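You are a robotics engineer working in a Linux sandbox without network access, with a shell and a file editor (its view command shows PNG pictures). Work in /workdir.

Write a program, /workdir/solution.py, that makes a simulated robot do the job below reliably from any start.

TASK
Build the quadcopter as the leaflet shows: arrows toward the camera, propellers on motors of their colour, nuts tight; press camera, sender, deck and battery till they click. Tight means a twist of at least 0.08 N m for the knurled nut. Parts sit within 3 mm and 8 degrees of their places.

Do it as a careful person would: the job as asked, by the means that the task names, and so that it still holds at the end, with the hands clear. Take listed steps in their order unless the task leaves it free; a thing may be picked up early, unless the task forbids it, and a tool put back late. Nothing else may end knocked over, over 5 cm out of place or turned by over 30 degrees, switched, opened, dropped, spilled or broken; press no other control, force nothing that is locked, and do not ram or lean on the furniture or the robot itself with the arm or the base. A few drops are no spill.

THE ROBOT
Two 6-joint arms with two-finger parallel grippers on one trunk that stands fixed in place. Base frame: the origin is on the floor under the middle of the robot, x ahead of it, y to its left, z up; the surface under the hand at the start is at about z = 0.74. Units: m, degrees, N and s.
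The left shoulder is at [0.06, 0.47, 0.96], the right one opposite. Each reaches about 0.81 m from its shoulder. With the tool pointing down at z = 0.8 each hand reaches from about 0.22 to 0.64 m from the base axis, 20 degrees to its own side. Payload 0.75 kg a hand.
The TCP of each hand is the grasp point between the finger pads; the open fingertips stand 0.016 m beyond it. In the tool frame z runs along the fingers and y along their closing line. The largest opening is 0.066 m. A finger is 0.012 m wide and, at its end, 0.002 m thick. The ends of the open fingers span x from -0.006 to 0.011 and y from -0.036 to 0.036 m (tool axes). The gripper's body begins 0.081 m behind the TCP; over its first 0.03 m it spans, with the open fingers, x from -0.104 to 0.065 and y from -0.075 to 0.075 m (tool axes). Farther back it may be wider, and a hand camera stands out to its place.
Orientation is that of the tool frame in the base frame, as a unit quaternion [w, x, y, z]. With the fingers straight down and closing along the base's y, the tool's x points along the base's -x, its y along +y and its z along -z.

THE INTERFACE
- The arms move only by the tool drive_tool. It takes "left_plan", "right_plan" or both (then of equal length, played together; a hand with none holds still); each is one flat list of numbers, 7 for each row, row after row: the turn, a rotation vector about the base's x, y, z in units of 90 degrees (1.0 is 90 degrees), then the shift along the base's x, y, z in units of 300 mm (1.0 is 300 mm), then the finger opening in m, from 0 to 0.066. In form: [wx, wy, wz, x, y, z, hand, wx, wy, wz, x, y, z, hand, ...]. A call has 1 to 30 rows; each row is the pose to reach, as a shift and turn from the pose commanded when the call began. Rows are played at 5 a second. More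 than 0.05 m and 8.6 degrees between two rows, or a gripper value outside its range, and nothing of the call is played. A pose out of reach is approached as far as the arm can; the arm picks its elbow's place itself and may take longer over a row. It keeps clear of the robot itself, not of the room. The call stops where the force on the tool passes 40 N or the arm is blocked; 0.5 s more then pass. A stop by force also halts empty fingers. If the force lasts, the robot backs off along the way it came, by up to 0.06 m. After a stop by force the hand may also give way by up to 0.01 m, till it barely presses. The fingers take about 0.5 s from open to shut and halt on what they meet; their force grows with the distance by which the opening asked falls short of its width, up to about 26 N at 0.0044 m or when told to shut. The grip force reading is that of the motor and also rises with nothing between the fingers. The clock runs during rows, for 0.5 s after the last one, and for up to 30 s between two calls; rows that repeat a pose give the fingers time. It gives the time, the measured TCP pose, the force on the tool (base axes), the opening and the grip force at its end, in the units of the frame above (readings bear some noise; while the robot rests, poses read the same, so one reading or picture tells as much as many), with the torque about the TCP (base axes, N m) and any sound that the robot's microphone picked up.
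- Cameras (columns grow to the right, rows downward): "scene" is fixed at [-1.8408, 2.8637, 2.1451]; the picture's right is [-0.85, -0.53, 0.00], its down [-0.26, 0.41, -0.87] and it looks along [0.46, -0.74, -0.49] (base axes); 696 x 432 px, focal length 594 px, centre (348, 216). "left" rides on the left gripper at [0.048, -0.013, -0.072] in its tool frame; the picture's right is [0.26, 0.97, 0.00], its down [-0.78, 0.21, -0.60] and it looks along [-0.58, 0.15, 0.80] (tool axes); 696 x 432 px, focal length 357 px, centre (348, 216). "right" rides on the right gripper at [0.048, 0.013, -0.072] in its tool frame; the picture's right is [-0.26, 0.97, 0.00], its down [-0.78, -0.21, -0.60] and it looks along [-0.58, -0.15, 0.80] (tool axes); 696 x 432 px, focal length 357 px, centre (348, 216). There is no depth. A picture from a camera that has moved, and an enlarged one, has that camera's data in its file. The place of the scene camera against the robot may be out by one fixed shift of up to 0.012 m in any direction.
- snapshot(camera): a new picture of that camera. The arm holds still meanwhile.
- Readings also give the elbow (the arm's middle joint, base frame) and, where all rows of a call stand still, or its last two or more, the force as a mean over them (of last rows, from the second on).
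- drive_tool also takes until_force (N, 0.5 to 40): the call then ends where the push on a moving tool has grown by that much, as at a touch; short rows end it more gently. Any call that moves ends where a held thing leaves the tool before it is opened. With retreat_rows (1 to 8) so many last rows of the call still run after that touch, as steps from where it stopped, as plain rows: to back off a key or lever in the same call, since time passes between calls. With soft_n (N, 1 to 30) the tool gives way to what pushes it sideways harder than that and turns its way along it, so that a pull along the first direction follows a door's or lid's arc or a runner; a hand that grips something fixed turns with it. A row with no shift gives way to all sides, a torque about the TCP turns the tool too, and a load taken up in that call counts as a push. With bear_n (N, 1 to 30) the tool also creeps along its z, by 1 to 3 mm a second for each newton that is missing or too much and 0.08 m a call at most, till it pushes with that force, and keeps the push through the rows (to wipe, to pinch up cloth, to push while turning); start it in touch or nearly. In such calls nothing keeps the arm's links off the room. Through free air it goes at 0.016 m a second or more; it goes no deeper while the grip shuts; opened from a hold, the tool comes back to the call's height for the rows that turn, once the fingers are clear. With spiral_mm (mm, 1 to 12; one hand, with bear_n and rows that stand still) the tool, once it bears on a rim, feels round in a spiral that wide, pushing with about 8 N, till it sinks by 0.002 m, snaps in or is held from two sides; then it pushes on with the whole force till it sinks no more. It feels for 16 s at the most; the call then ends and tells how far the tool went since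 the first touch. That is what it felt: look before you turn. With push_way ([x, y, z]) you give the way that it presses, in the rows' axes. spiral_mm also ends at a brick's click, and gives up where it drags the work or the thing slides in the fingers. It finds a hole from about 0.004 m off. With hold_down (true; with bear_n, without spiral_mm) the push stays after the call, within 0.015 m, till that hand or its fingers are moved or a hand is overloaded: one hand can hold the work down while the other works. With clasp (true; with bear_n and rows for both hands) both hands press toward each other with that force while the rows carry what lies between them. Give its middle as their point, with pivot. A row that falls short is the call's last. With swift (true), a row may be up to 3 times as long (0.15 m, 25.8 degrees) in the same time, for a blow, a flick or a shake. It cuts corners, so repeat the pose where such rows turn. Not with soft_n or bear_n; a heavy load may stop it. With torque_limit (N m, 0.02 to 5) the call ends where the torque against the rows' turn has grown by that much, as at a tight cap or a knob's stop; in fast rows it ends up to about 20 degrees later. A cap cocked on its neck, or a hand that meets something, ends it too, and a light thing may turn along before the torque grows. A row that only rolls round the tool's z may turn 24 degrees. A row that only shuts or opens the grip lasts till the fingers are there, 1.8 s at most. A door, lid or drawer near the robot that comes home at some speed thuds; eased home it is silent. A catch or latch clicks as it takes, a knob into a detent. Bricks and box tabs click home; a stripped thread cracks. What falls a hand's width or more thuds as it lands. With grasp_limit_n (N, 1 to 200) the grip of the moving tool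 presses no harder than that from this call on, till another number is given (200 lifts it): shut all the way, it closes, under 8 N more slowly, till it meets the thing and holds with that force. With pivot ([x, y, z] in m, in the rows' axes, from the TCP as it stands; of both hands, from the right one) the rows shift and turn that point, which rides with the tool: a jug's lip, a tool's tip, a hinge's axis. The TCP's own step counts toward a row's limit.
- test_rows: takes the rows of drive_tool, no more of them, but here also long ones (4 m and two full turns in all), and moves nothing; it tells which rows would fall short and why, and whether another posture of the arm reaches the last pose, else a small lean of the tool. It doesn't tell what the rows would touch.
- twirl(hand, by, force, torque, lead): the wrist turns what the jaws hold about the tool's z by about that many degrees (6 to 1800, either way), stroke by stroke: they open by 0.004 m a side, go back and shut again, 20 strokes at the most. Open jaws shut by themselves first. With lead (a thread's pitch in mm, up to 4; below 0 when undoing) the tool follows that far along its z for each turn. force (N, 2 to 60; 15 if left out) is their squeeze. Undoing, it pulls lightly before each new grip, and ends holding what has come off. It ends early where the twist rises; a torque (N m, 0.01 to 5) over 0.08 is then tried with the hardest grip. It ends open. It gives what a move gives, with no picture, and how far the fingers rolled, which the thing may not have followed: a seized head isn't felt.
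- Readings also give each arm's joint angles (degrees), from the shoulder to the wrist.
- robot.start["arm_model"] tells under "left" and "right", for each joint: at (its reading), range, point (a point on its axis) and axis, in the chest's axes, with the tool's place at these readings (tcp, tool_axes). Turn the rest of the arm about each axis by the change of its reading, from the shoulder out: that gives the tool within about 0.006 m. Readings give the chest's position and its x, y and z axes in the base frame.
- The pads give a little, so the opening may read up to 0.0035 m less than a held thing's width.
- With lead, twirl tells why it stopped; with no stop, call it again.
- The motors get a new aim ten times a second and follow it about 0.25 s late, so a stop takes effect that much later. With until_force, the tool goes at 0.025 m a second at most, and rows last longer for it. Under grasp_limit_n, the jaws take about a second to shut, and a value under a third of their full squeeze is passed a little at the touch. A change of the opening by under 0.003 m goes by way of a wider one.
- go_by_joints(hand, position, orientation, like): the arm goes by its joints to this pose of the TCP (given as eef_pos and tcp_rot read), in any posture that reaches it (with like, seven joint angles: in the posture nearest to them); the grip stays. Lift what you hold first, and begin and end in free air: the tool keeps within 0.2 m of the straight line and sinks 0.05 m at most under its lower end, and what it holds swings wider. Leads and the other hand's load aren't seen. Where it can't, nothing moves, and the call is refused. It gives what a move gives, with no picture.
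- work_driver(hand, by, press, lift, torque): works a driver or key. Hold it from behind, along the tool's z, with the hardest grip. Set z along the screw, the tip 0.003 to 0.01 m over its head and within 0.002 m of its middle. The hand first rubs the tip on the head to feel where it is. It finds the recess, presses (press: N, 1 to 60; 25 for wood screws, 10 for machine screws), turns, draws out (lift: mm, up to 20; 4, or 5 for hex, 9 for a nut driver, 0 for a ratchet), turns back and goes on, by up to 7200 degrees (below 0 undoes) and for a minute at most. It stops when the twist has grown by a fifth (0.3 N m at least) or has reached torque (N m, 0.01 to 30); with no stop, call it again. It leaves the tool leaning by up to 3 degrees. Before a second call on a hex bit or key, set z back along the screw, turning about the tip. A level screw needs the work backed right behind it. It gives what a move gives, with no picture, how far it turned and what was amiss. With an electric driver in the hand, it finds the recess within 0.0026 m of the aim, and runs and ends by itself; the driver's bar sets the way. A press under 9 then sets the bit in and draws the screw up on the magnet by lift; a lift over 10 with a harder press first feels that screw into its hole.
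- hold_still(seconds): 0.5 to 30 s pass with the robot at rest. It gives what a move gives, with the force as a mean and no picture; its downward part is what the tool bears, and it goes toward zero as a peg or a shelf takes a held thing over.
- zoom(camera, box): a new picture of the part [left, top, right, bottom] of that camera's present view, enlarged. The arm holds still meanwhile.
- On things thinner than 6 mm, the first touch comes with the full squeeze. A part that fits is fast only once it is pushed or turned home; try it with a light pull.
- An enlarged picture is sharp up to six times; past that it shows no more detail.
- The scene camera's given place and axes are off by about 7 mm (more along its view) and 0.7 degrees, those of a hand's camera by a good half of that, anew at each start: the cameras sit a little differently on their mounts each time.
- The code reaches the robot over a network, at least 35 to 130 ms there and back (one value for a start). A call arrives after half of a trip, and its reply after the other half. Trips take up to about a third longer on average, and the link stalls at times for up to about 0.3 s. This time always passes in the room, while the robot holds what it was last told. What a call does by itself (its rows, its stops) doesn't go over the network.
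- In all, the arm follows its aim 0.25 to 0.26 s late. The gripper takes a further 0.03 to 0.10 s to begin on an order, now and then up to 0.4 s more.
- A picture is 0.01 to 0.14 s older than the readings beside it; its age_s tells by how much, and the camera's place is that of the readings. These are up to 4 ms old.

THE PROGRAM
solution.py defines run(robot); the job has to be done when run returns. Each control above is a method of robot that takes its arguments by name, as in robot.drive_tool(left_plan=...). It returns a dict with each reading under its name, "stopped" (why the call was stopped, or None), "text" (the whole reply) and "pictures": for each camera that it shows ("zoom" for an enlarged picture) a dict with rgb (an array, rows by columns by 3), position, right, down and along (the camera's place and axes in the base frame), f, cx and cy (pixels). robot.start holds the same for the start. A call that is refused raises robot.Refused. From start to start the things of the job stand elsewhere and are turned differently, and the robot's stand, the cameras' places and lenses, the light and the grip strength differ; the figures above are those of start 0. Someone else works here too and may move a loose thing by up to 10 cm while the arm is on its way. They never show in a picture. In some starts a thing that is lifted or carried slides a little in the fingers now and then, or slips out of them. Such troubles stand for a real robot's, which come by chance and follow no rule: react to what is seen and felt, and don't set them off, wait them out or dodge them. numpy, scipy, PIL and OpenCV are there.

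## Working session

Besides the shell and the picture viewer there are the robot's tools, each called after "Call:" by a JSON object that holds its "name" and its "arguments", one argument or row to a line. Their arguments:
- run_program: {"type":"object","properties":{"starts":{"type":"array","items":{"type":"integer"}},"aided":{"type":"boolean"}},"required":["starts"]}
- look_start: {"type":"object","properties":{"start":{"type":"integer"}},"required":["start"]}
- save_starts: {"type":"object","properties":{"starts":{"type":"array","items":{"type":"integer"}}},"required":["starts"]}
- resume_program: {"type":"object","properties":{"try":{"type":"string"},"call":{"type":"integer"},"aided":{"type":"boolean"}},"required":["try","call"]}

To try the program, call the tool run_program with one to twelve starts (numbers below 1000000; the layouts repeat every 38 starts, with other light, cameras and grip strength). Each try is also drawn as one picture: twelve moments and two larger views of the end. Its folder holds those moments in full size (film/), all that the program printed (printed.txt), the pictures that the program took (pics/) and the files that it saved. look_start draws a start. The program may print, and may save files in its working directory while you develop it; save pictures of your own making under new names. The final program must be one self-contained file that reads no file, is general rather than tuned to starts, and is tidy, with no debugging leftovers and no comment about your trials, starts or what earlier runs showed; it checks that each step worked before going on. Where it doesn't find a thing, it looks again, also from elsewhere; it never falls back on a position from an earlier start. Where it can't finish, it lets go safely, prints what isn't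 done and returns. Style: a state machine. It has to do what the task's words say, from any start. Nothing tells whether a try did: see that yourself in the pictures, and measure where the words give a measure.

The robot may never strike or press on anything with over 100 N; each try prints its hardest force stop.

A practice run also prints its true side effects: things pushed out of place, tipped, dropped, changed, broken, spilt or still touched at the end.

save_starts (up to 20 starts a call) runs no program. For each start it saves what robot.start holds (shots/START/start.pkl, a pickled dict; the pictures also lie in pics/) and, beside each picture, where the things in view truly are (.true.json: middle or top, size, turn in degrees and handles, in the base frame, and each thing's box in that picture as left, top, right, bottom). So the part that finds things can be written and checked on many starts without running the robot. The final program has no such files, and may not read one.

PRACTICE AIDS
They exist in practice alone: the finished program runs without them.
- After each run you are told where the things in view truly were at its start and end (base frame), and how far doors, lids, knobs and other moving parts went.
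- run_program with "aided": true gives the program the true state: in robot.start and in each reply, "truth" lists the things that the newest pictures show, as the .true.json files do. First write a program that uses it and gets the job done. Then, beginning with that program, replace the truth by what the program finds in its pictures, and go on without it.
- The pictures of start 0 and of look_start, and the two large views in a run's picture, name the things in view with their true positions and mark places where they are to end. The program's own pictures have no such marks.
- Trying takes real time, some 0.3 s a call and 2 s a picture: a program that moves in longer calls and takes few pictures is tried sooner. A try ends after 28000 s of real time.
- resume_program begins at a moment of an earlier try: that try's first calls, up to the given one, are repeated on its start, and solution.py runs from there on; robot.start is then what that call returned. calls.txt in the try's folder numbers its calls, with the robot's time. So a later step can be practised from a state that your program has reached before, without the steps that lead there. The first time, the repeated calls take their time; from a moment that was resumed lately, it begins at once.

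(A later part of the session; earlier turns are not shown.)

```bash
cd /workdir; ls runs/004_start0; cat runs/004_start0/calls.txt; head -c 200 runs/004_start0/printed.txt; echo; python - <<'E'
import pickle, numpy as np
from scipy.spatial.transform import Rotation as Rot
np.set_printoptions(precision=4,suppress=True,linewidth=150)
for s in (0,1,7):
  d=pickle.load(open(f'shots/{s}/start.pkl','rb'))
  for h in ('left','right'):
    m=d['arm_model'][h]
    R=np.eye(3);t=np.zeros(3);P=[];A=[]
    q=[0,0,0,0,0,0,0]
    for i in range(7):
        p=np.array(m['point'][i]);a=np.array(m['axis'][i])
        P.append(R@p+t);A.append(R@a)
        Ri=Rot.from_rotvec(a*np.radians(q[i]-m['at'][i])).as_matrix()
        t=R@(p-Ri@p)+t;R=R@Ri
    if s==0: print(h);print(np.c_[np.array(P),np.array(A)])
    print(R@m['tcp']+t, (R@np.array(m['tool_axes']).T).T.ravel())
import json
for s in range(38):
    t=json.load(open(f'shots/{s}/pics/000_left.true.json'))['things']
    print(s,[(x['name'],x['centre'],x['yaw'],x['tilt']) for x in t if x['tilt']>0 or 'tray' in x['name']])
E
```

```text
calls.txt
film
film.png
pics
printed.txt
solution.py
1 1.5 s go_by_joints
/workdir/runs/004_start0
[{'name': 'quadcopter frame', 'centre': [0.445, 0.056, 0.763], 'size': [0.193, 0.193, 0.047], 'yaw': 76.0, 'tilt': 0, 'foot_top_z': [0.74, 0.787]}, {'name': 'orange stack spac
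left
[[ 0.06    0.47   -0.0481  0.      0.     -1.    ]
 [ 0.06    0.47    0.      0.      1.      0.    ]
 [ 0.06    0.47    0.      0.      0.      0.    ]
 [ 0.1195  0.47    0.3     0.      1.      0.    ]
 [ 0.1196  0.47    0.5     0.0001 -0.0001 -1.    ]
 [ 0.1196  0.47    0.6001  0.0001  1.     -0.    ]
 [ 0.1196  0.47    0.7048  0.0001 -0.0001 -1.    ]]
[0.1195 0.4701 0.7998] [ 1.     -0.0009  0.0009  0.001   1.     -0.0001 -0.0009  0.0001  1.    ]
right
[[ 0.06   -0.47   -0.048   0.      0.      1.    ]
 [ 0.06   -0.47    0.     -0.      1.      0.    ]
 [ 0.06   -0.47    0.      0.      0.      0.    ]
 [ 0.1195 -0.47    0.3    -0.      1.      0.    ]
 [ 0.1196 -0.47    0.5    -0.0001 -0.      1.    ]
 [ 0.1195 -0.47    0.6    -0.0001  1.      0.    ]
 [ 0.1195 -0.47    0.7047 -0.0002 -0.0001  1.0001]]
[ 0.1194 -0.47    0.7997] [ 1.      0.0009  0.0009 -0.0009  1.      0.0001 -0.001  -0.0001  1.    ]
[0.1194 0.4701 0.7998] [ 1.     -0.0008  0.0009  0.0008  1.     -0.     -0.0009 -0.      1.    ]
[ 0.1196 -0.47    0.7997] [ 1.      0.0007  0.0008 -0.0007  1.     -0.     -0.0008  0.0001  1.    ]
[0.1192 0.4699 0.7998] [ 1.     -0.0008  0.0009  0.0008  1.      0.     -0.0009 -0.0001  1.    ]
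[ 0.1196 -0.47    0.7997] [ 1.      0.0006  0.0006 -0.0006  1.     -0.0001 -0.0006  0.0001  1.    ]
0 []
1 []
2 [('grey electronics tray', [0.451, 0.205, 0.747], -93.0, 0)]
3 []
4 [('top deck', [0.531, 0.228, 0.755], -22.0, 5)]
5 []
6 []
7 [('grey electronics tray', [0.405, 0.235, 0.747], -90.0, 0)]
8 []
9 []
10 [('purple standoff', [0.324, 0.127, 0.749], -92.0, 90), ('top deck', [0.475, 0.285, 0.755], 95.0, 13), ('grey electronics tray', [0.455, 0.185, 0.747], -90.0, 0)]
11 [('grey propeller tray', [0.473, -0.392, 0.749], -88.0, 0), ('grey electronics tray', [0.441, 0.233, 0.747], -91.0, 0)]
12 []
13 []
14 [('purple standoff', [0.335, 0.239, 0.745], -49.0, 90)]
15 []
16 []
17 []
18 []
19 [('top deck', [0.366, 0.295, 0.756], -93.0, 13)]
20 []
21 []
22 [('top deck', [0.511, 0.336, 0.755], -85.0, 11), ('grey electronics tray', [0.455, 0.235, 0.747], -90.0, 0)]
23 []
24 []
25 []
26 []
27 [('silver video sender', [0.479, -0.036, 0.747], -2.0, 90)]
28 [('purple standoff', [0.37, 0.44, 0.745], 180.0, 90)]
29 [('grey propeller tray', [0.461, -0.262, 0.749], -91.0, 0)]
30 []
31 [('silver video sender', [0.402, 0.408, 0.747], 10.0, 90), ('top deck', [0.528, 0.33, 0.756], 92.0, 15)]
32 []
33 []
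34 []
35 []
36 [('top deck', [0.479, 0.292, 0.756], -145.0, 15)]
37 []
```

```bash
mkdir -p /workdir/dev; cd /workdir; cat > dev/kin.py <<'E'
import numpy as np
from scipy.spatial.transform import Rotation as Rot
SHOULDER={'left':np.array([0.06,0.47,0.96]),'right':np.array([0.06,-0.47,0.96])}
SIGN={'left':np.array([-1,1,1,-1,1,-1.]),'right':np.ones(6)}
LO=np.array([-175,-104,2,-175,-105,-175.]);HI=np.array([175,70,178,175,126,175.])
def rx(a): c,s=np.cos(a),np.sin(a); return np.array([[1,0,0],[0,c,-s],[0,s,c]])
def ry(a): c,s=np.cos(a),np.sin(a); return np.array([[c,0,s],[0,1,0],[-s,0,c]])
def rz(a): c,s=np.cos(a),np.sin(a); return np.array([[c,-s,0],[s,c,0],[0,0,1]])
def fk(hand,q):
    q=np.radians(q)*SIGN[hand]
    R=rz(q[0])@ry(q[1]); p=SHOULDER[hand]+R@[0.0595,0,0.3]
    R=R@ry(q[2]); p=p+R@[0,0,0.3]
    R=R@rz(q[3])@ry(q[4])@rz(q[5])
    return p+R@[0,0,0.1997],R
def ik(hand,p,R):
    w=np.asarray(p)-0.1997*R[:,2]-SHOULDER[hand]
    q1=np.arctan2(w[1],w[0]); r=np.hypot(w[0],w[1]); d=np.hypot(r,w[2])
    a=np.hypot(0.0595,0.3); b=0.3; off=np.arctan2(0.0595,0.3)
    c=(d*d-a*a-b*b)/(2*a*b)
    if abs(c)>1: return None
    e=np.arccos(c)
    q2=np.arctan2(r,w[2])-np.arctan2(b*np.sin(e),a+b*np.cos(e))-off
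    q3=e+off
    M=(rz(q1)@ry(q2+q3)).T@R
    q5=np.arccos(np.clip(M[2,2],-1,1)); q4=np.arctan2(M[1,2],M[0,2]); q6=np.arctan2(M[2,1],-M[2,0])
    return np.degrees([q1,q2,q3,q4,q5,q6])*SIGN[hand]
def down(yaw=0.,pitch=0.):
    return rz(np.radians(yaw))@ry(np.pi-np.radians(pitch))
def quat(R):
    q=Rot.from_matrix(R).as_quat(); return [float(q[3]),float(q[0]),float(q[1]),float(q[2])]
def mat(q): return Rot.from_quat([q[1],q[2],q[3],q[0]]).as_matrix()
E
cat > solution.py <<'E'
import numpy as np, time, os, sys
sys.path.insert(0,'/workdir/dev')
from kin import *
def run(robot):
    t=time.time()
    r=robot.go_by_joints(hand='right',position=[0.33,-0.35,1.05],orientation=[0,0,1,0])
    R=down(-30,20)
    r=robot.go_by_joints(hand='left',position=[0.52,0.2,1.02],orientation=quat(R))
    print(time.time()-t)
    r=robot.snapshot(camera='left'); print(time.time()-t, list(r.keys()))
    for box in ([116,0,348,144],[348,0,580,144],[116,120,348,264],[348,120,580,264]):
        r=robot.zoom(camera='left',box=box); 
    print(time.time()-t,{k:(v if k!='rgb' else v.shape) for k,v in r['pictures']['zoom'].items()})
    r=robot.zoom(camera='scene',box=[200,70,316,142])
    r=robot.zoom(camera='scene',box=[130,20,430,210])
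    print(time.time()-t)
    r=robot.drive_tool(left_plan=[0,0,0,0,0,0.05,0.066]); print(time.time()-t, r['pictures'].keys())
E
python -c "
import sys;sys.path.insert(0,'dev')
from kin import *
print(ik('left',[0.4257, 0.3665, 1.0086],mat([-0.007, 0.001, 1.0, 0.002])),ik('left',[0.52,0.2,1.02],down(-30,20)))"
```

```text
[ 1.58040337e+01  5.18788516e+00  9.34607004e+01 -2.91945374e-03
  8.21856335e+01  1.56898602e+01] [30.47145118 21.48504111 70.36879731 -0.17372814 68.14687595  0.50768711]
```

Call:
{"name": "run_program", "arguments": {
  "starts": [0]
}}

```text
start 0: the program ran to its end; ended at 4 s after 10 calls; force stops 0; side effects: none; picture: runs/005_start0/film.png
truly, at the start (base frame, m): quadcopter frame middle [0.445, 0.056, 0.763], turned 76.0 degrees; orange stack spacer middle [0.43, 0.265, 0.753], turned -90.0 degrees; blue flight board middle [0.5, 0.265, 0.754], turned -90.0 degrees; purple standoff middle [0.499, 0.497, 0.754], turned -113.0 degrees; purple standoff middle [0.611, 0.346, 0.754], turned -101.0 degrees; blue propeller middle [0.371, -0.297, 0.756], turned -87.0 degrees; green propeller middle [0.503, -0.304, 0.756], turned -98.0 degrees; blue propeller middle [0.569, -0.308, 0.756], turned -89.0 degrees; green propeller middle [0.437, -0.301, 0.756], turned -100.0 degrees; white flight camera middle [0.413, 0.443, 0.754], turned 51.0 degrees; silver video sender middle [0.453, 0.479, 0.762], turned 118.0 degrees; top deck middle [0.51, 0.41, 0.757], turned -90.0 degrees; yellow flight battery middle [0.52, 0.335, 0.759], turned -90.0 degrees; knurled nut middle [0.587, -0.17, 0.75], turned -161.0 degrees; knurled nut middle [0.417, -0.168, 0.75], turned 177.0 degrees; knurled nut middle [0.353, -0.096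, 0.746], turned 162.0 degrees
truly, at the end (base frame, m): quadcopter frame middle [0.445, 0.056, 0.763], turned 76.0 degrees; red power board middle [0.36, 0.265, 0.754], turned 0.0 degrees; orange stack spacer middle [0.43, 0.265, 0.753], turned -90.0 degrees; blue flight board middle [0.5, 0.265, 0.754], turned -90.0 degrees; purple standoff middle [0.499, 0.497, 0.754], turned -113.0 degrees; blue propeller middle [0.371, -0.297, 0.756], turned -87.0 degrees; green propeller middle [0.503, -0.304, 0.756], turned -98.0 degrees; blue propeller middle [0.569, -0.308, 0.756], turned -89.0 degrees; green propeller middle [0.437, -0.301, 0.756], turned -100.0 degrees; white flight camera middle [0.413, 0.443, 0.754], turned 51.0 degrees; silver video sender middle [0.453, 0.479, 0.762], turned 118.0 degrees; top deck middle [0.51, 0.41, 0.757], turned -90.0 degrees; yellow flight battery middle [0.52, 0.335, 0.759], turned -90.0 degrees; knurled nut middle [0.587, -0.17, 0.75], turned -161.0 degrees; knurled nut middle [0.417, -0.168, 0.75], turned 177.0 degrees; grey electronics tray middle [0.455, 0.335, 0.747], turned -90.0 degrees
2.9180586338043213
4.0127503871917725 ['stopped', 'text', 'taken', 'pictures']
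6.158978700637817 {'position': array([0.4493, 0.2232, 1.0652]), 'right': array([ 0.2707,  0.9591, -0.0825]), 'down': array([ 0.5769, -0.093 ,  0.8116]), 'along': array([ 0.7706, -0.2673, -0.5785]), 'f': 1071.0, 'cx': 0.0, 'cy': 288.0, 'age_s': 0.04, 'rgb': (432, 696, 3)}
8.033762693405151
8.827761888504028 dict_keys([])
```

```bash
cd /workdir; ls runs/005_start0/pics runs/005_start0/film; cat runs/005_start0/calls.txt; cat > dev/mont.py <<'E'
import sys,cv2,numpy as np
# mont.py out cols scale rot files...
out,cols,sc,rot=sys.argv[1],int(sys.argv[2]),float(sys.argv[3]),int(sys.argv[4])
ims=[]
for f in sys.argv[5:]:
    im=cv2.imread(f)
    if rot: im=im[::-1,::-1].copy()
    im=cv2.resize(im,(int(696*sc),int(432*sc)),interpolation=cv2.INTER_AREA)
    cv2.putText(im,f.split('/')[-1][:-4],(2,12),0,0.4,(255,255,0),1)
    ims.append(im)
while len(ims)%cols: ims.append(ims[0]*0)
cv2.imwrite(out,np.vstack([np.hstack(ims[i:i+cols]) for i in range(0,len(ims),cols)]))
E
python dev/mont.py /tmp/m.png 2 1 0 $(ls runs/005_start0/pics/*.png | tail -7 | sed -n '1p;4p;6p;7p')
```

```text
runs/005_start0/film:
00_0s.png
01_0s.png
02_0s.png
03_0s.png
04_0s.png
05_0s.png
06_4s.png
07_4s.png
08_4s.png
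09_4s.png
10_4s.png
11_4s.png

runs/005_start0/pics:
000_left.json
000_left.png
000_right.json
000_right.png
000_scene.json
000_scene.png
003_left.json
003_left.png
004_zoom.json
004_zoom.png
005_zoom.json
005_zoom.png
006_zoom.json
006_zoom.png
007_zoom.json
007_zoom.png
008_zoom.json
008_zoom.png
009_zoom.json
009_zoom.png
1 1.5 s go_by_joints
2 2.7 s go_by_joints
3 2.8 s snapshot
4 2.9 s zoom
5 3.0 s zoom
6 3.0 s zoom
7 3.1 s zoom
8 3.2 s zoom
9 3.3 s zoom
10 4.1 s drive_tool
```

View /tmp/m.png

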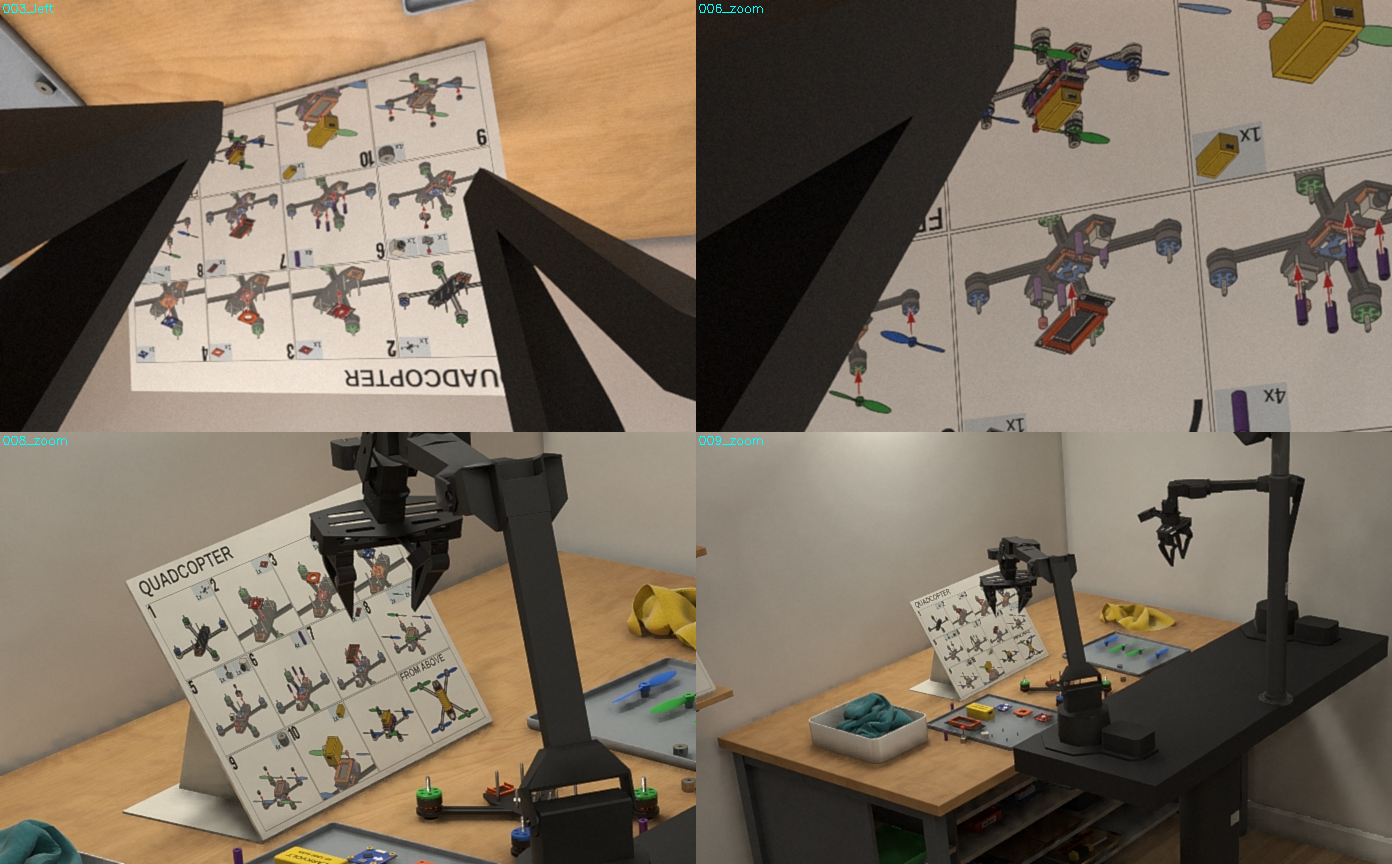

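```bash
cd /workdir; cat > solution.py <<'E'
import numpy as np, time, os, sys
sys.path.insert(0,'/workdir/dev')
from kin import *
def proj(c,P):
    d=np.asarray(P)-c['position']; z=d@c['along']
    return np.array([c['cx']+c['f']*(d@c['right'])/z,c['cy']+c['f']*(d@c['down'])/z])
def zoom(robot,cam,u,v,k):
    w,h=696/k,432/k
    l=int(np.clip(u-w/2,0,696-w)); t=int(np.clip(v-h/2,0,432-h))
    return robot.zoom(camera=cam,box=[l,t,int(l+w),int(t+h)])
def run(robot):
    r=robot.go_by_joints(hand='right',position=[0.33,-0.35,1.05],orientation=[0,0,1,0])
    r=robot.go_by_joints(hand='left',position=[0.52,0.2,1.02],orientation=quat(down(-30,20)))
    for u,v in [(440,295), (335,305), (245,315), (170,320),(435,195), (330,210), (243,225), (175,240),(430,100), (325,125), (240,145)]:
        zoom(robot,'left',u,v,4)
    r=robot.go_by_joints(hand='left',position=[0.40,0.3,1.0],orientation=quat(down(0,0)))
    c=robot.snapshot(camera='left')['pictures']['left']
    for P in [[0.36, 0.265, 0.754],[0.43, 0.265, 0.753],[0.5, 0.265, 0.754],[0.499, 0.497, 0.754],[0.413, 0.443, 0.754],[0.453, 0.479, 0.762],[0.51, 0.41, 0.757],[0.52, 0.335, 0.759]]:
        r=robot.go_by_joints(hand='left',position=[P[0],P[1],0.86],orientation=quat(down(0,0)))
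        c=robot.snapshot(camera='left')['pictures']['left']
        zoom(robot,'left',*proj(c,P),3 if P[0]<0.505 else 2)
    for yaw in (-30,-90,30):
      r=robot.go_by_joints(hand='left',position=[0.44,0.06,0.89],orientation=quat(down(yaw,0)))
      c=robot.snapshot(camera='left')['pictures']['left']
      zoom(robot,'left',*proj(c,[0.445,0.056,0.76]),1.6)
E
```

```text
(no output)
```

Call:
{"name": "run_program", "arguments": {
  "starts": [0]
}}

```text
start 0: the program ran to its end; ended at 21 s after 48 calls; force stops 0; side effects: none; picture: runs/006_start0/film.png
truly, at the start (base frame, m): quadcopter frame middle [0.445, 0.056, 0.763], turned 76.0 degrees; orange stack spacer middle [0.43, 0.265, 0.753], turned -90.0 degrees; blue flight board middle [0.5, 0.265, 0.754], turned -90.0 degrees; purple standoff middle [0.499, 0.497, 0.754], turned -113.0 degrees; purple standoff middle [0.611, 0.346, 0.754], turned -101.0 degrees; blue propeller middle [0.371, -0.297, 0.756], turned -87.0 degrees; green propeller middle [0.503, -0.304, 0.756], turned -98.0 degrees; blue propeller middle [0.569, -0.308, 0.756], turned -89.0 degrees; green propeller middle [0.437, -0.301, 0.756], turned -100.0 degrees; white flight camera middle [0.413, 0.443, 0.754], turned 51.0 degrees; silver video sender middle [0.453, 0.479, 0.762], turned 118.0 degrees; top deck middle [0.51, 0.41, 0.757], turned -90.0 degrees; yellow flight battery middle [0.52, 0.335, 0.759], turned -90.0 degrees; knurled nut middle [0.587, -0.17, 0.75], turned -161.0 degrees; knurled nut middle [0.417, -0.168, 0.75], turned 177.0 degrees; knurled nut middle [0.353, -0.096, 0.746], turned 162.0 degrees
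truly, at the end (base frame, m): quadcopter frame middle [0.445, 0.056, 0.763], turned 76.0 degrees; red power board middle [0.36, 0.265, 0.754], turned 0.0 degrees; blue flight board middle [0.5, 0.265, 0.754], turned -90.0 degrees; purple standoff middle [0.611, 0.346, 0.754], turned -101.0 degrees; blue propeller middle [0.371, -0.297, 0.756], turned -87.0 degrees; green propeller middle [0.503, -0.304, 0.756], turned -98.0 degrees; blue propeller middle [0.569, -0.308, 0.756], turned -89.0 degrees; green propeller middle [0.437, -0.301, 0.756], turned -100.0 degrees; silver video sender middle [0.453, 0.479, 0.762], turned 118.0 degrees; top deck middle [0.51, 0.41, 0.757], turned -90.0 degrees; yellow flight battery middle [0.52, 0.335, 0.759], turned -90.0 degrees; knurled nut middle [0.417, -0.168, 0.75], turned 177.0 degrees; grey electronics tray middle [0.455, 0.335, 0.747], turned -90.0 degrees; quadcopter leaflet middle [0.753, 0.067, 0.873], turned -87.0 degrees; grey propeller tray middle [0.471, -0.278, 0.749], turned -93.0 degrees
```

```bash
cd /workdir; P=runs/006_start0/pics; python dev/mont.py /tmp/m.png 2 1 1 $P/00[3-8]_zoom.png;  python dev/mont.py /tmp/m2.png 2 1 1 $P/009_zoom.png $P/01[0-3]_zoom.png; python dev/mont.py /tmp/m3.png 2 1 0 $(ls $P/*zoom.png | sed -n 12,19p);  python dev/mont.py /tmp/m4.png 2 1 0 $(ls $P/*.png | tail -6)
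```

```text
(no output)
```

View /tmp/m.png

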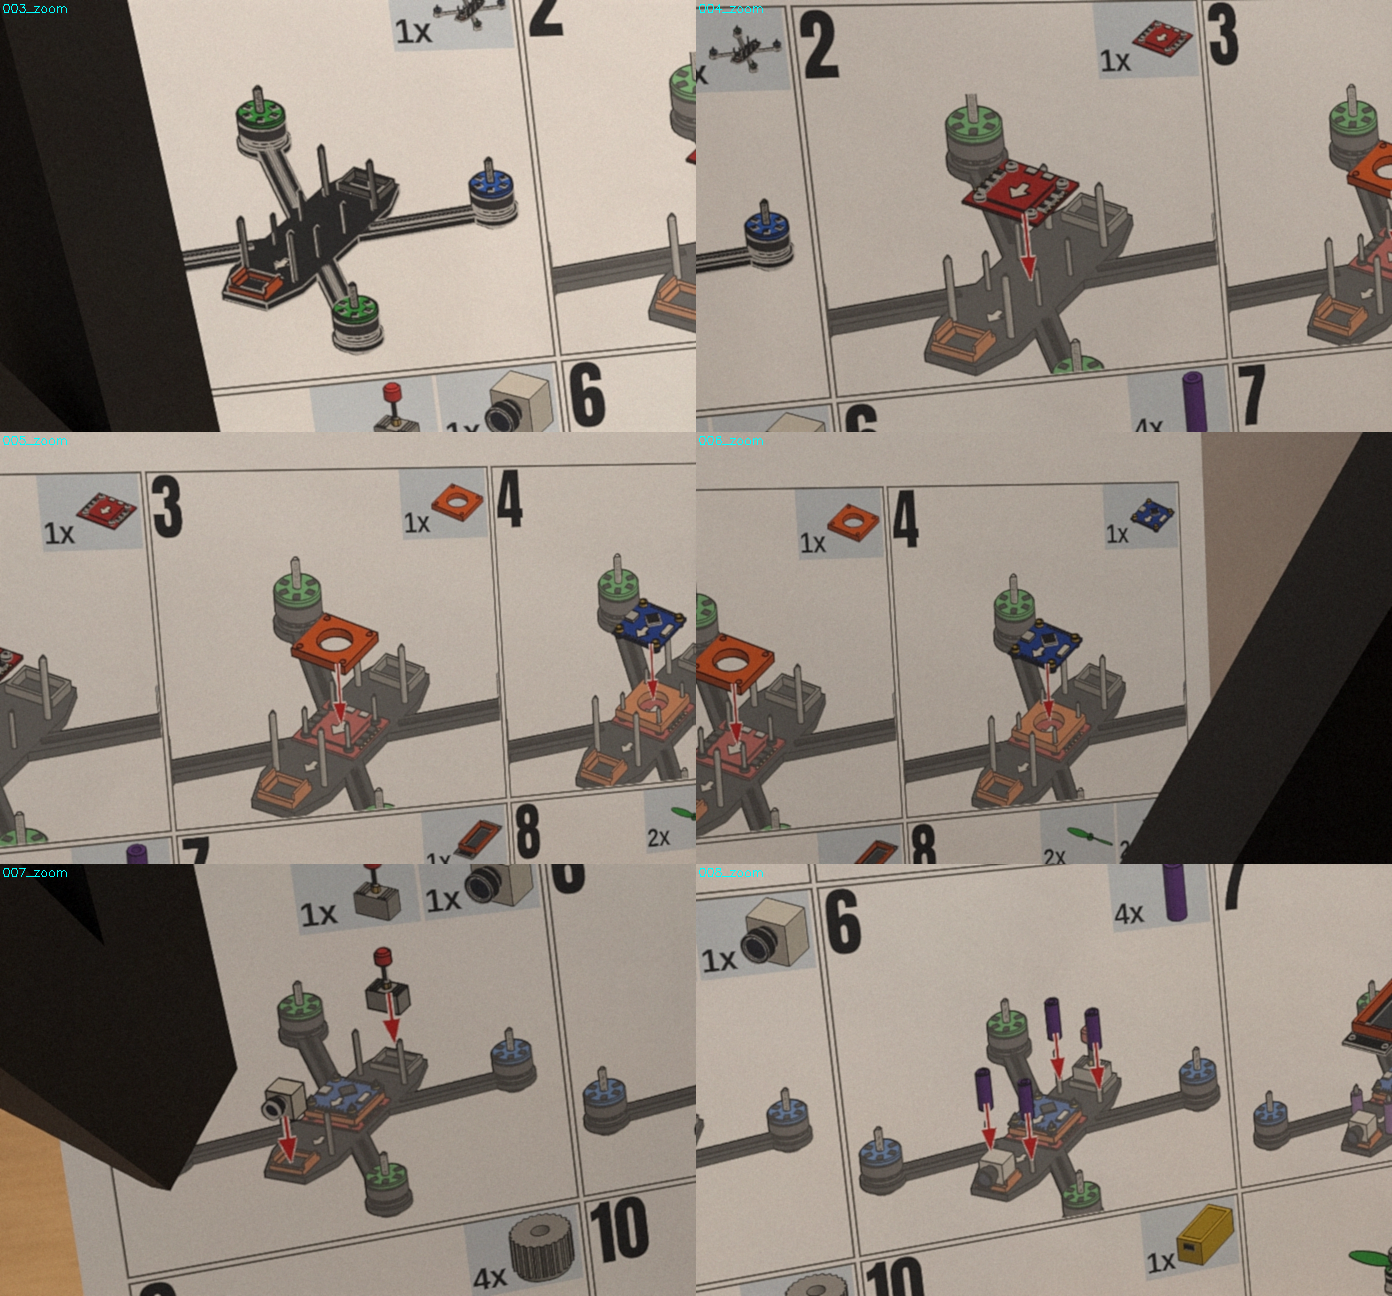

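View /tmp/m2.png

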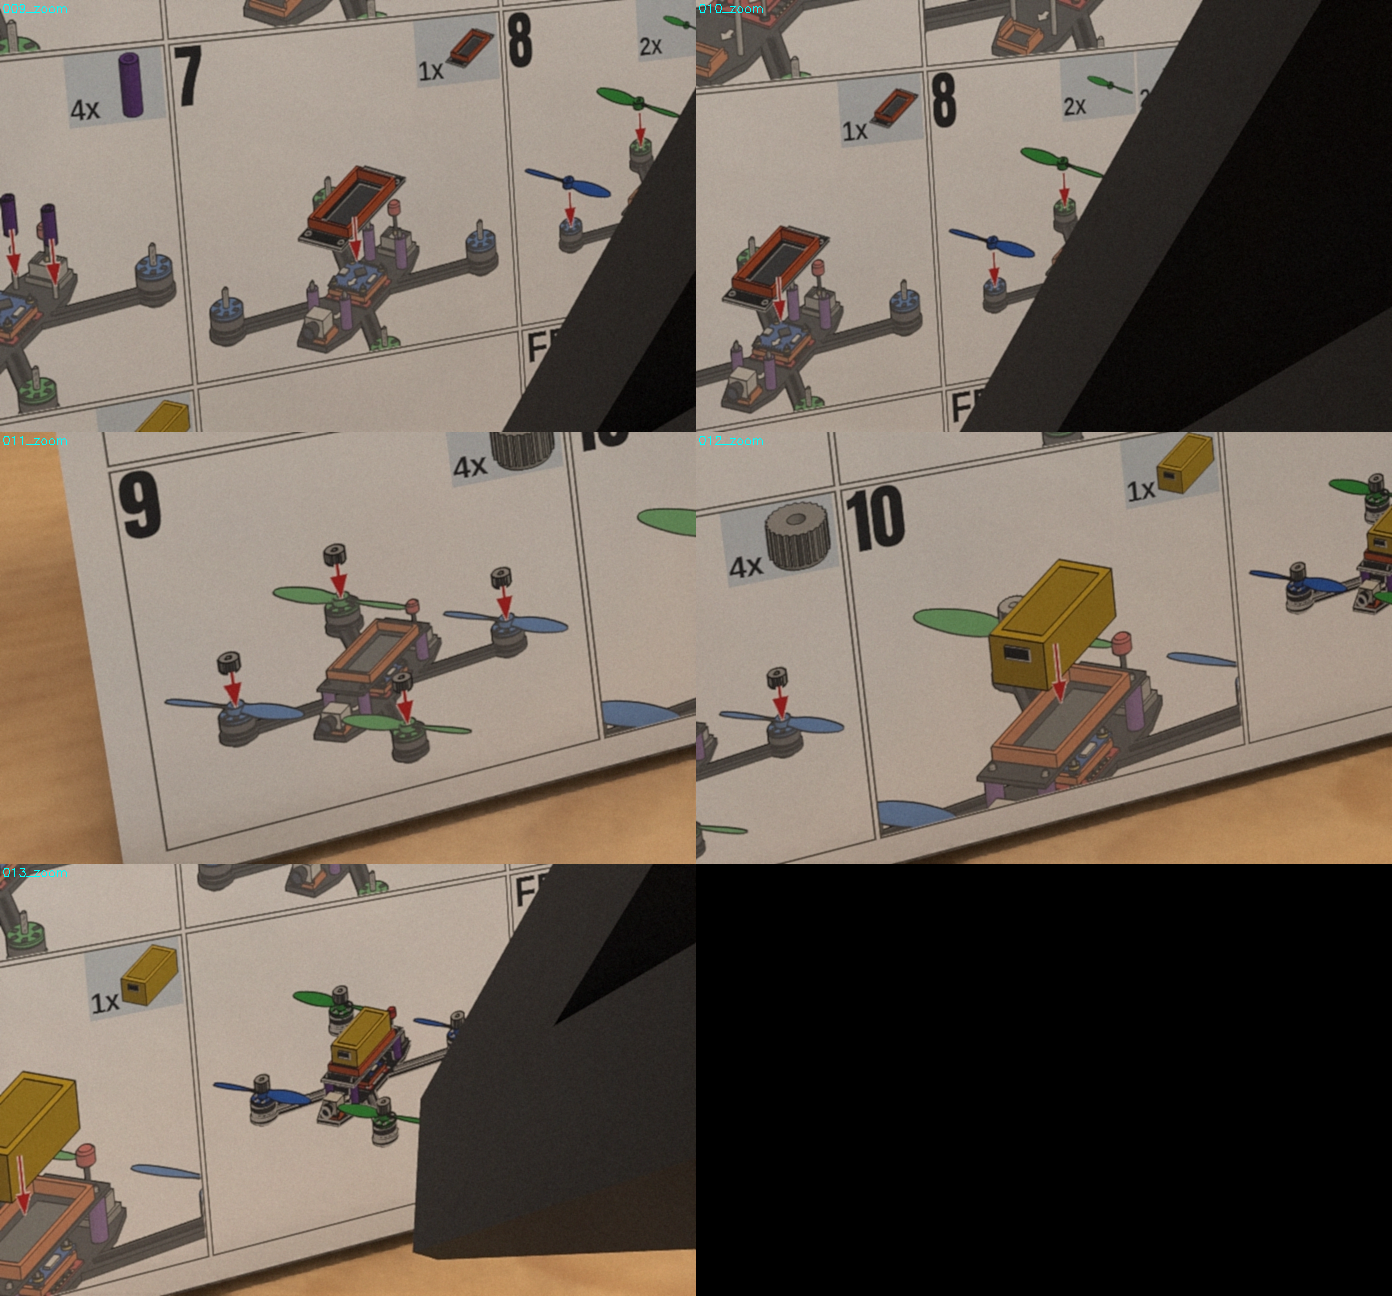

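View /tmp/m3.png

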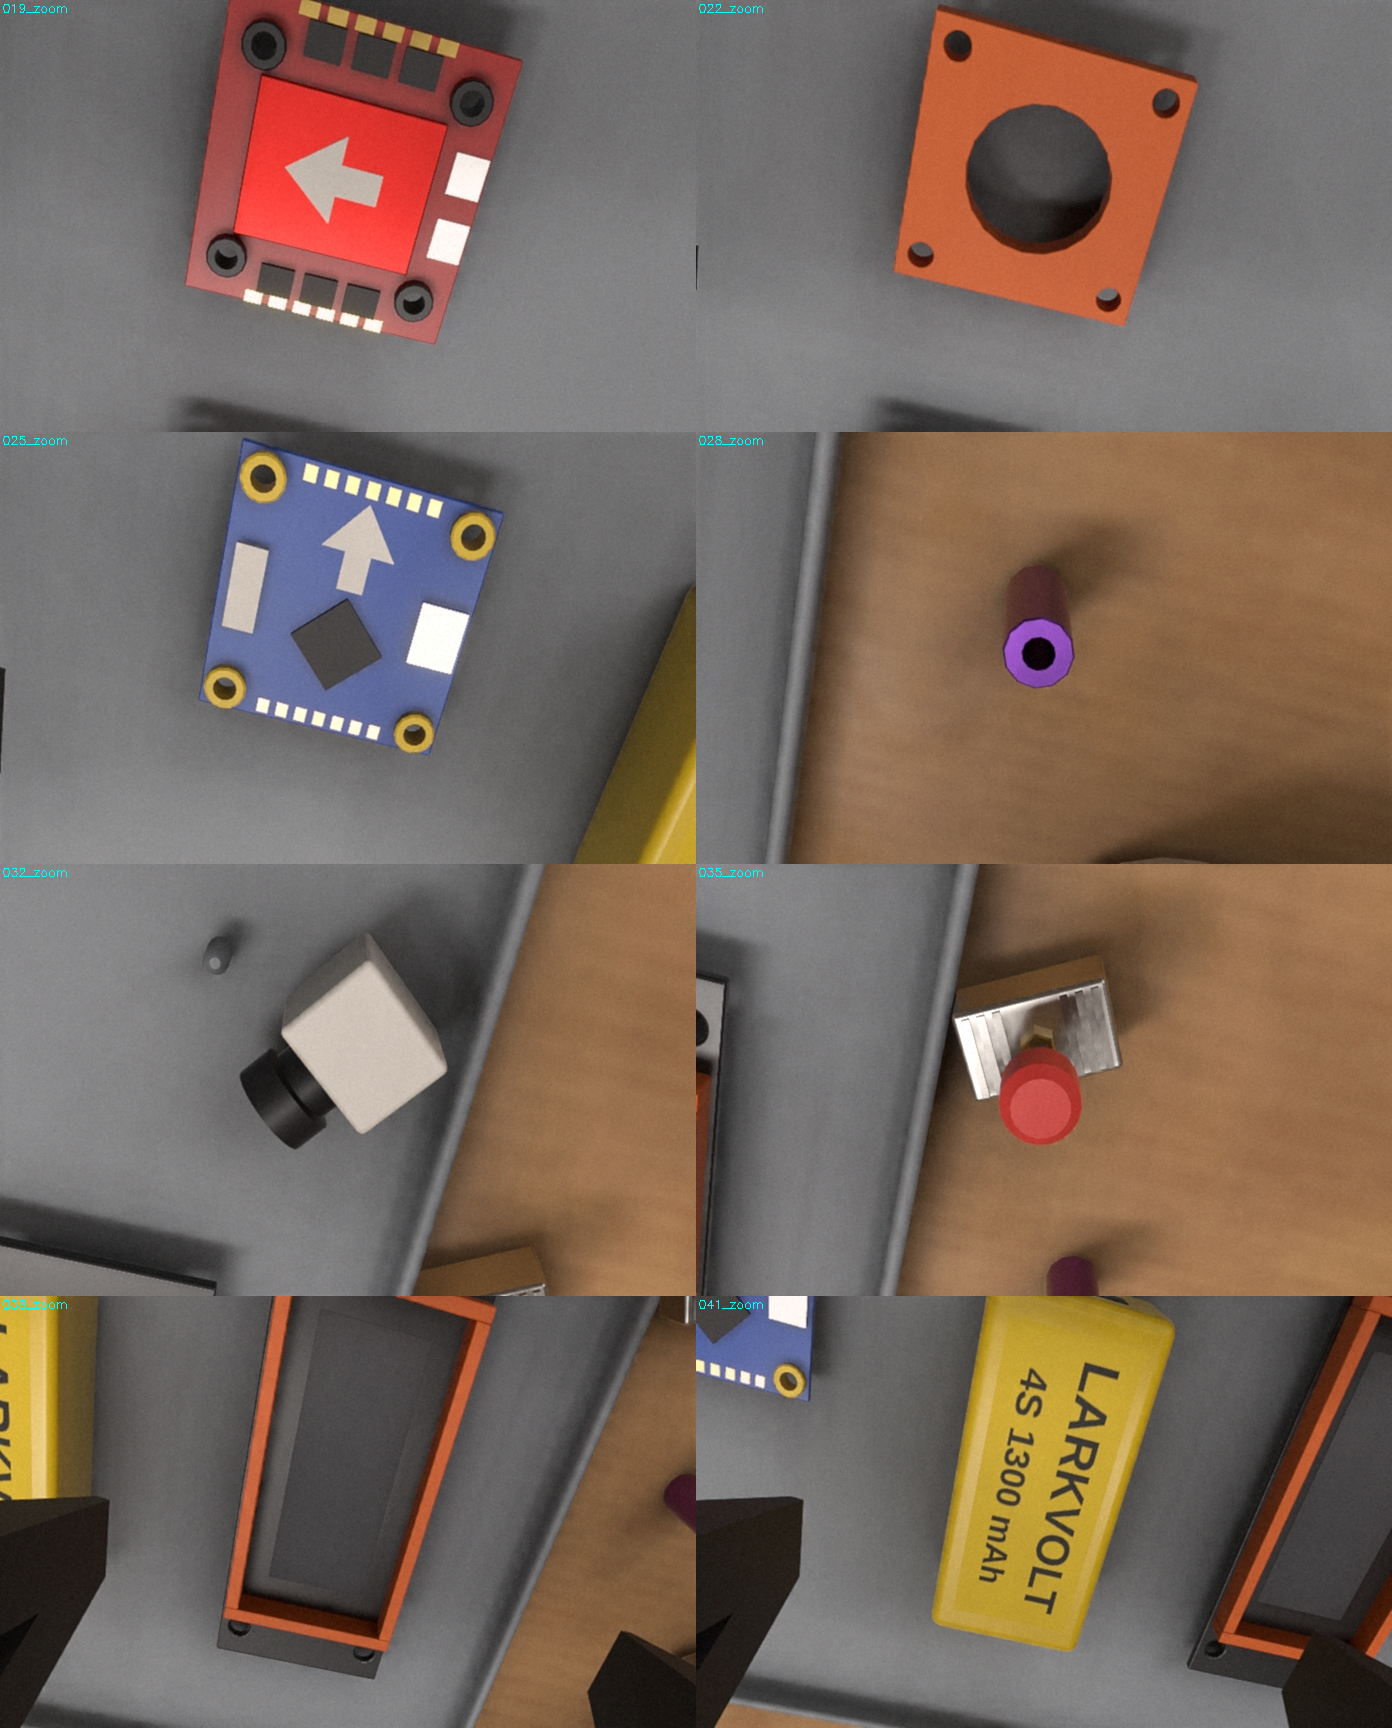

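View /tmp/m4.png

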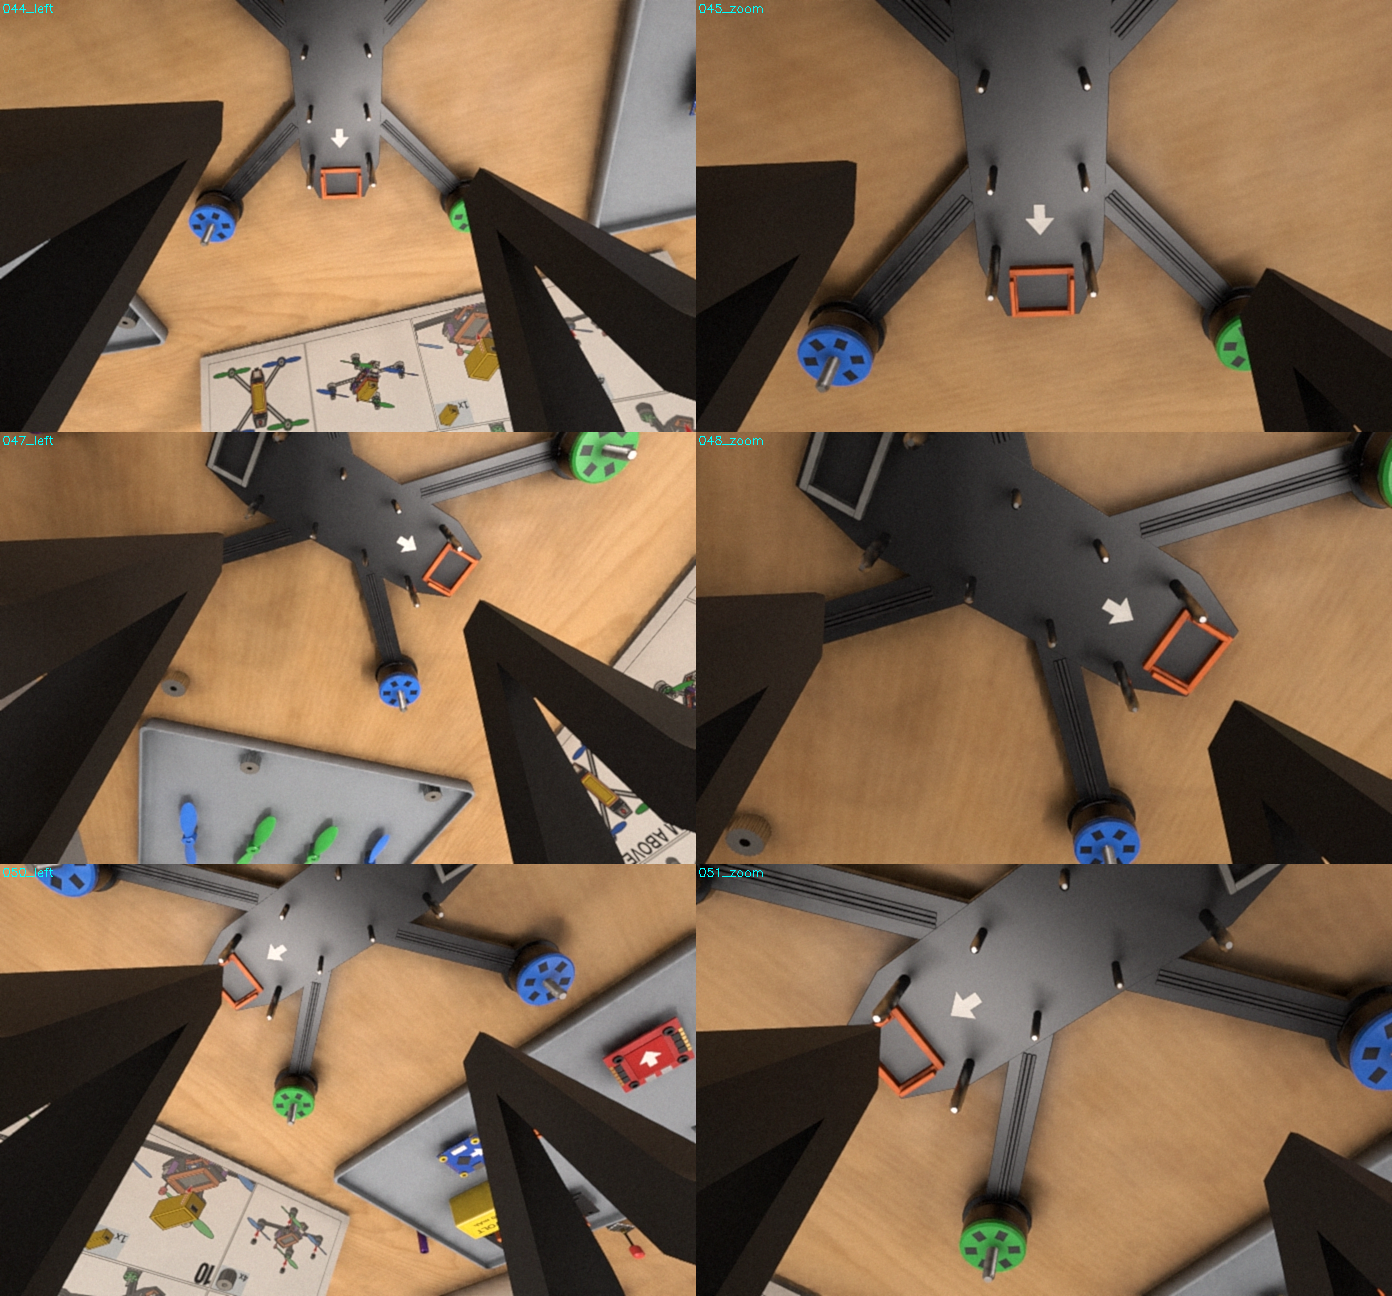

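```bash
cd /workdir
cat > dev/rec.py <<'E'
import pickle, time, cv2, numpy as np, os
class Rec:
    """wraps robot; logs calls to log.pkl (appended) and pictures to img/"""
    def __init__(s,robot):
        s._r=robot; s.start=robot.start; s.Refused=robot.Refused; s._n=0; s._f=open('log.pkl','wb'); s._t=time.time(); s.tag=''
        os.makedirs('img',exist_ok=True); s._log('start',{},robot.start)
    def _log(s,name,kw,r):
        d={k:v for k,v in r.items() if k!='pictures'}
        d['pictures']={}
        for k,p in r.get('pictures',{}).items():
            fn=f'img/{s._n:04d}_{k}.jpg'; cv2.imwrite(fn,p['rgb'][...,::-1],[cv2.IMWRITE_JPEG_QUALITY,97,cv2.IMWRITE_JPEG_SAMPLING_FACTOR,cv2.IMWRITE_JPEG_SAMPLING_FACTOR_444])
            d['pictures'][k]={a:b for a,b in p.items() if a!='rgb'}; d['pictures'][k]['file']=os.path.abspath(fn)
        pickle.dump(dict(n=s._n,name=name,kw=kw,r=d,wall=time.time()-s._t,tag=s.tag),s._f); s._f.flush(); s._n+=1
    def __getattr__(s,name):
        f=getattr(s._r,name)
        def g(**kw):
            r=f(**kw); s._log(name,kw,r); return r
        return g
def load(d):
    out=[]
    with open(d+'/log.pkl','rb') as f:
        while True:
            try: out.append(pickle.load(f))
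            except Exception: return out
E
cat > solution.py <<'E'
import numpy as np, time, os, sys
sys.path.insert(0,'/workdir/dev')
from kin import *
from rec import Rec
def run(robot):
    robot=Rec(robot); t0=time.time()
    rng=np.random.default_rng(0)
    F=np.array([t for t in robot.start['truth'] if 'frame' in t['name']][0]['centre'])
    def go(h,p,R):
        try: return robot.go_by_joints(hand=h,position=[float(x) for x in p],orientation=quat(R))
        except robot.Refused as e: return None
    go('left',[0.33,0.45,1.05],down(0,0)); go('right',[0.33,-0.45,1.05],down(0,0))
    for h,sg in (('left',1),('right',-1)):
        robot.tag='survey'
        for x,y,yaw,pit in [(0.30,0.5,0,-20),(0.46,0.48,0,-20),(0.46,0.3,-10,-20),(0.30,0.33,-10,-20),(0.30,0.17,-20,-20),(0.44,0.14,-20,-10),(0.3,0.02,-20,-15)]:
            if go(h,[x,y*sg,1.0],down(yaw*sg,pit)): robot.snapshot(camera=h)
        robot.tag='calib'; n=0
        for k in range(5000):
            R=rz(np.radians(-45*sg+rng.uniform(-60,60)))@ry(-np.radians(rng.uniform(-15,35)))@down(rng.uniform(-150,150),0)
            v=R@np.array([-0.4,0.1*sg,0.91]); c=F-v*rng.uniform(0.2,0.3); p=c-R@np.array([0.048,-0.013*sg,-0.072])
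            q=ik(h,p,R)
            if q is None or (q<LO+10).any() or (q>HI-10).any() or q[2]<30 or p[2]<0.85 or p[0]>0.5: continue
            if go(h,p,R): robot.snapshot(camera=h); n+=1
            if n>=20: break
        robot.tag='steps'
        go(h,[F[0]-0.06,F[1]+0.08*sg,0.88],down(-45*sg,10 if h=='left' else 20))
        for ax in (3,4,5):
            for st in [1]*8+[-1]*12+[1]*4:
                row=[0]*6+[0.066]; row[ax]=st*0.001/0.3
                robot.drive_tool(**{h+'_plan':row})
                if h=='left': robot.snapshot(camera=h)
        go(h,[0.33,0.45*sg,1.05],down(0,0))
    print(t0,time.time())
E
```

```text
(no output)
```

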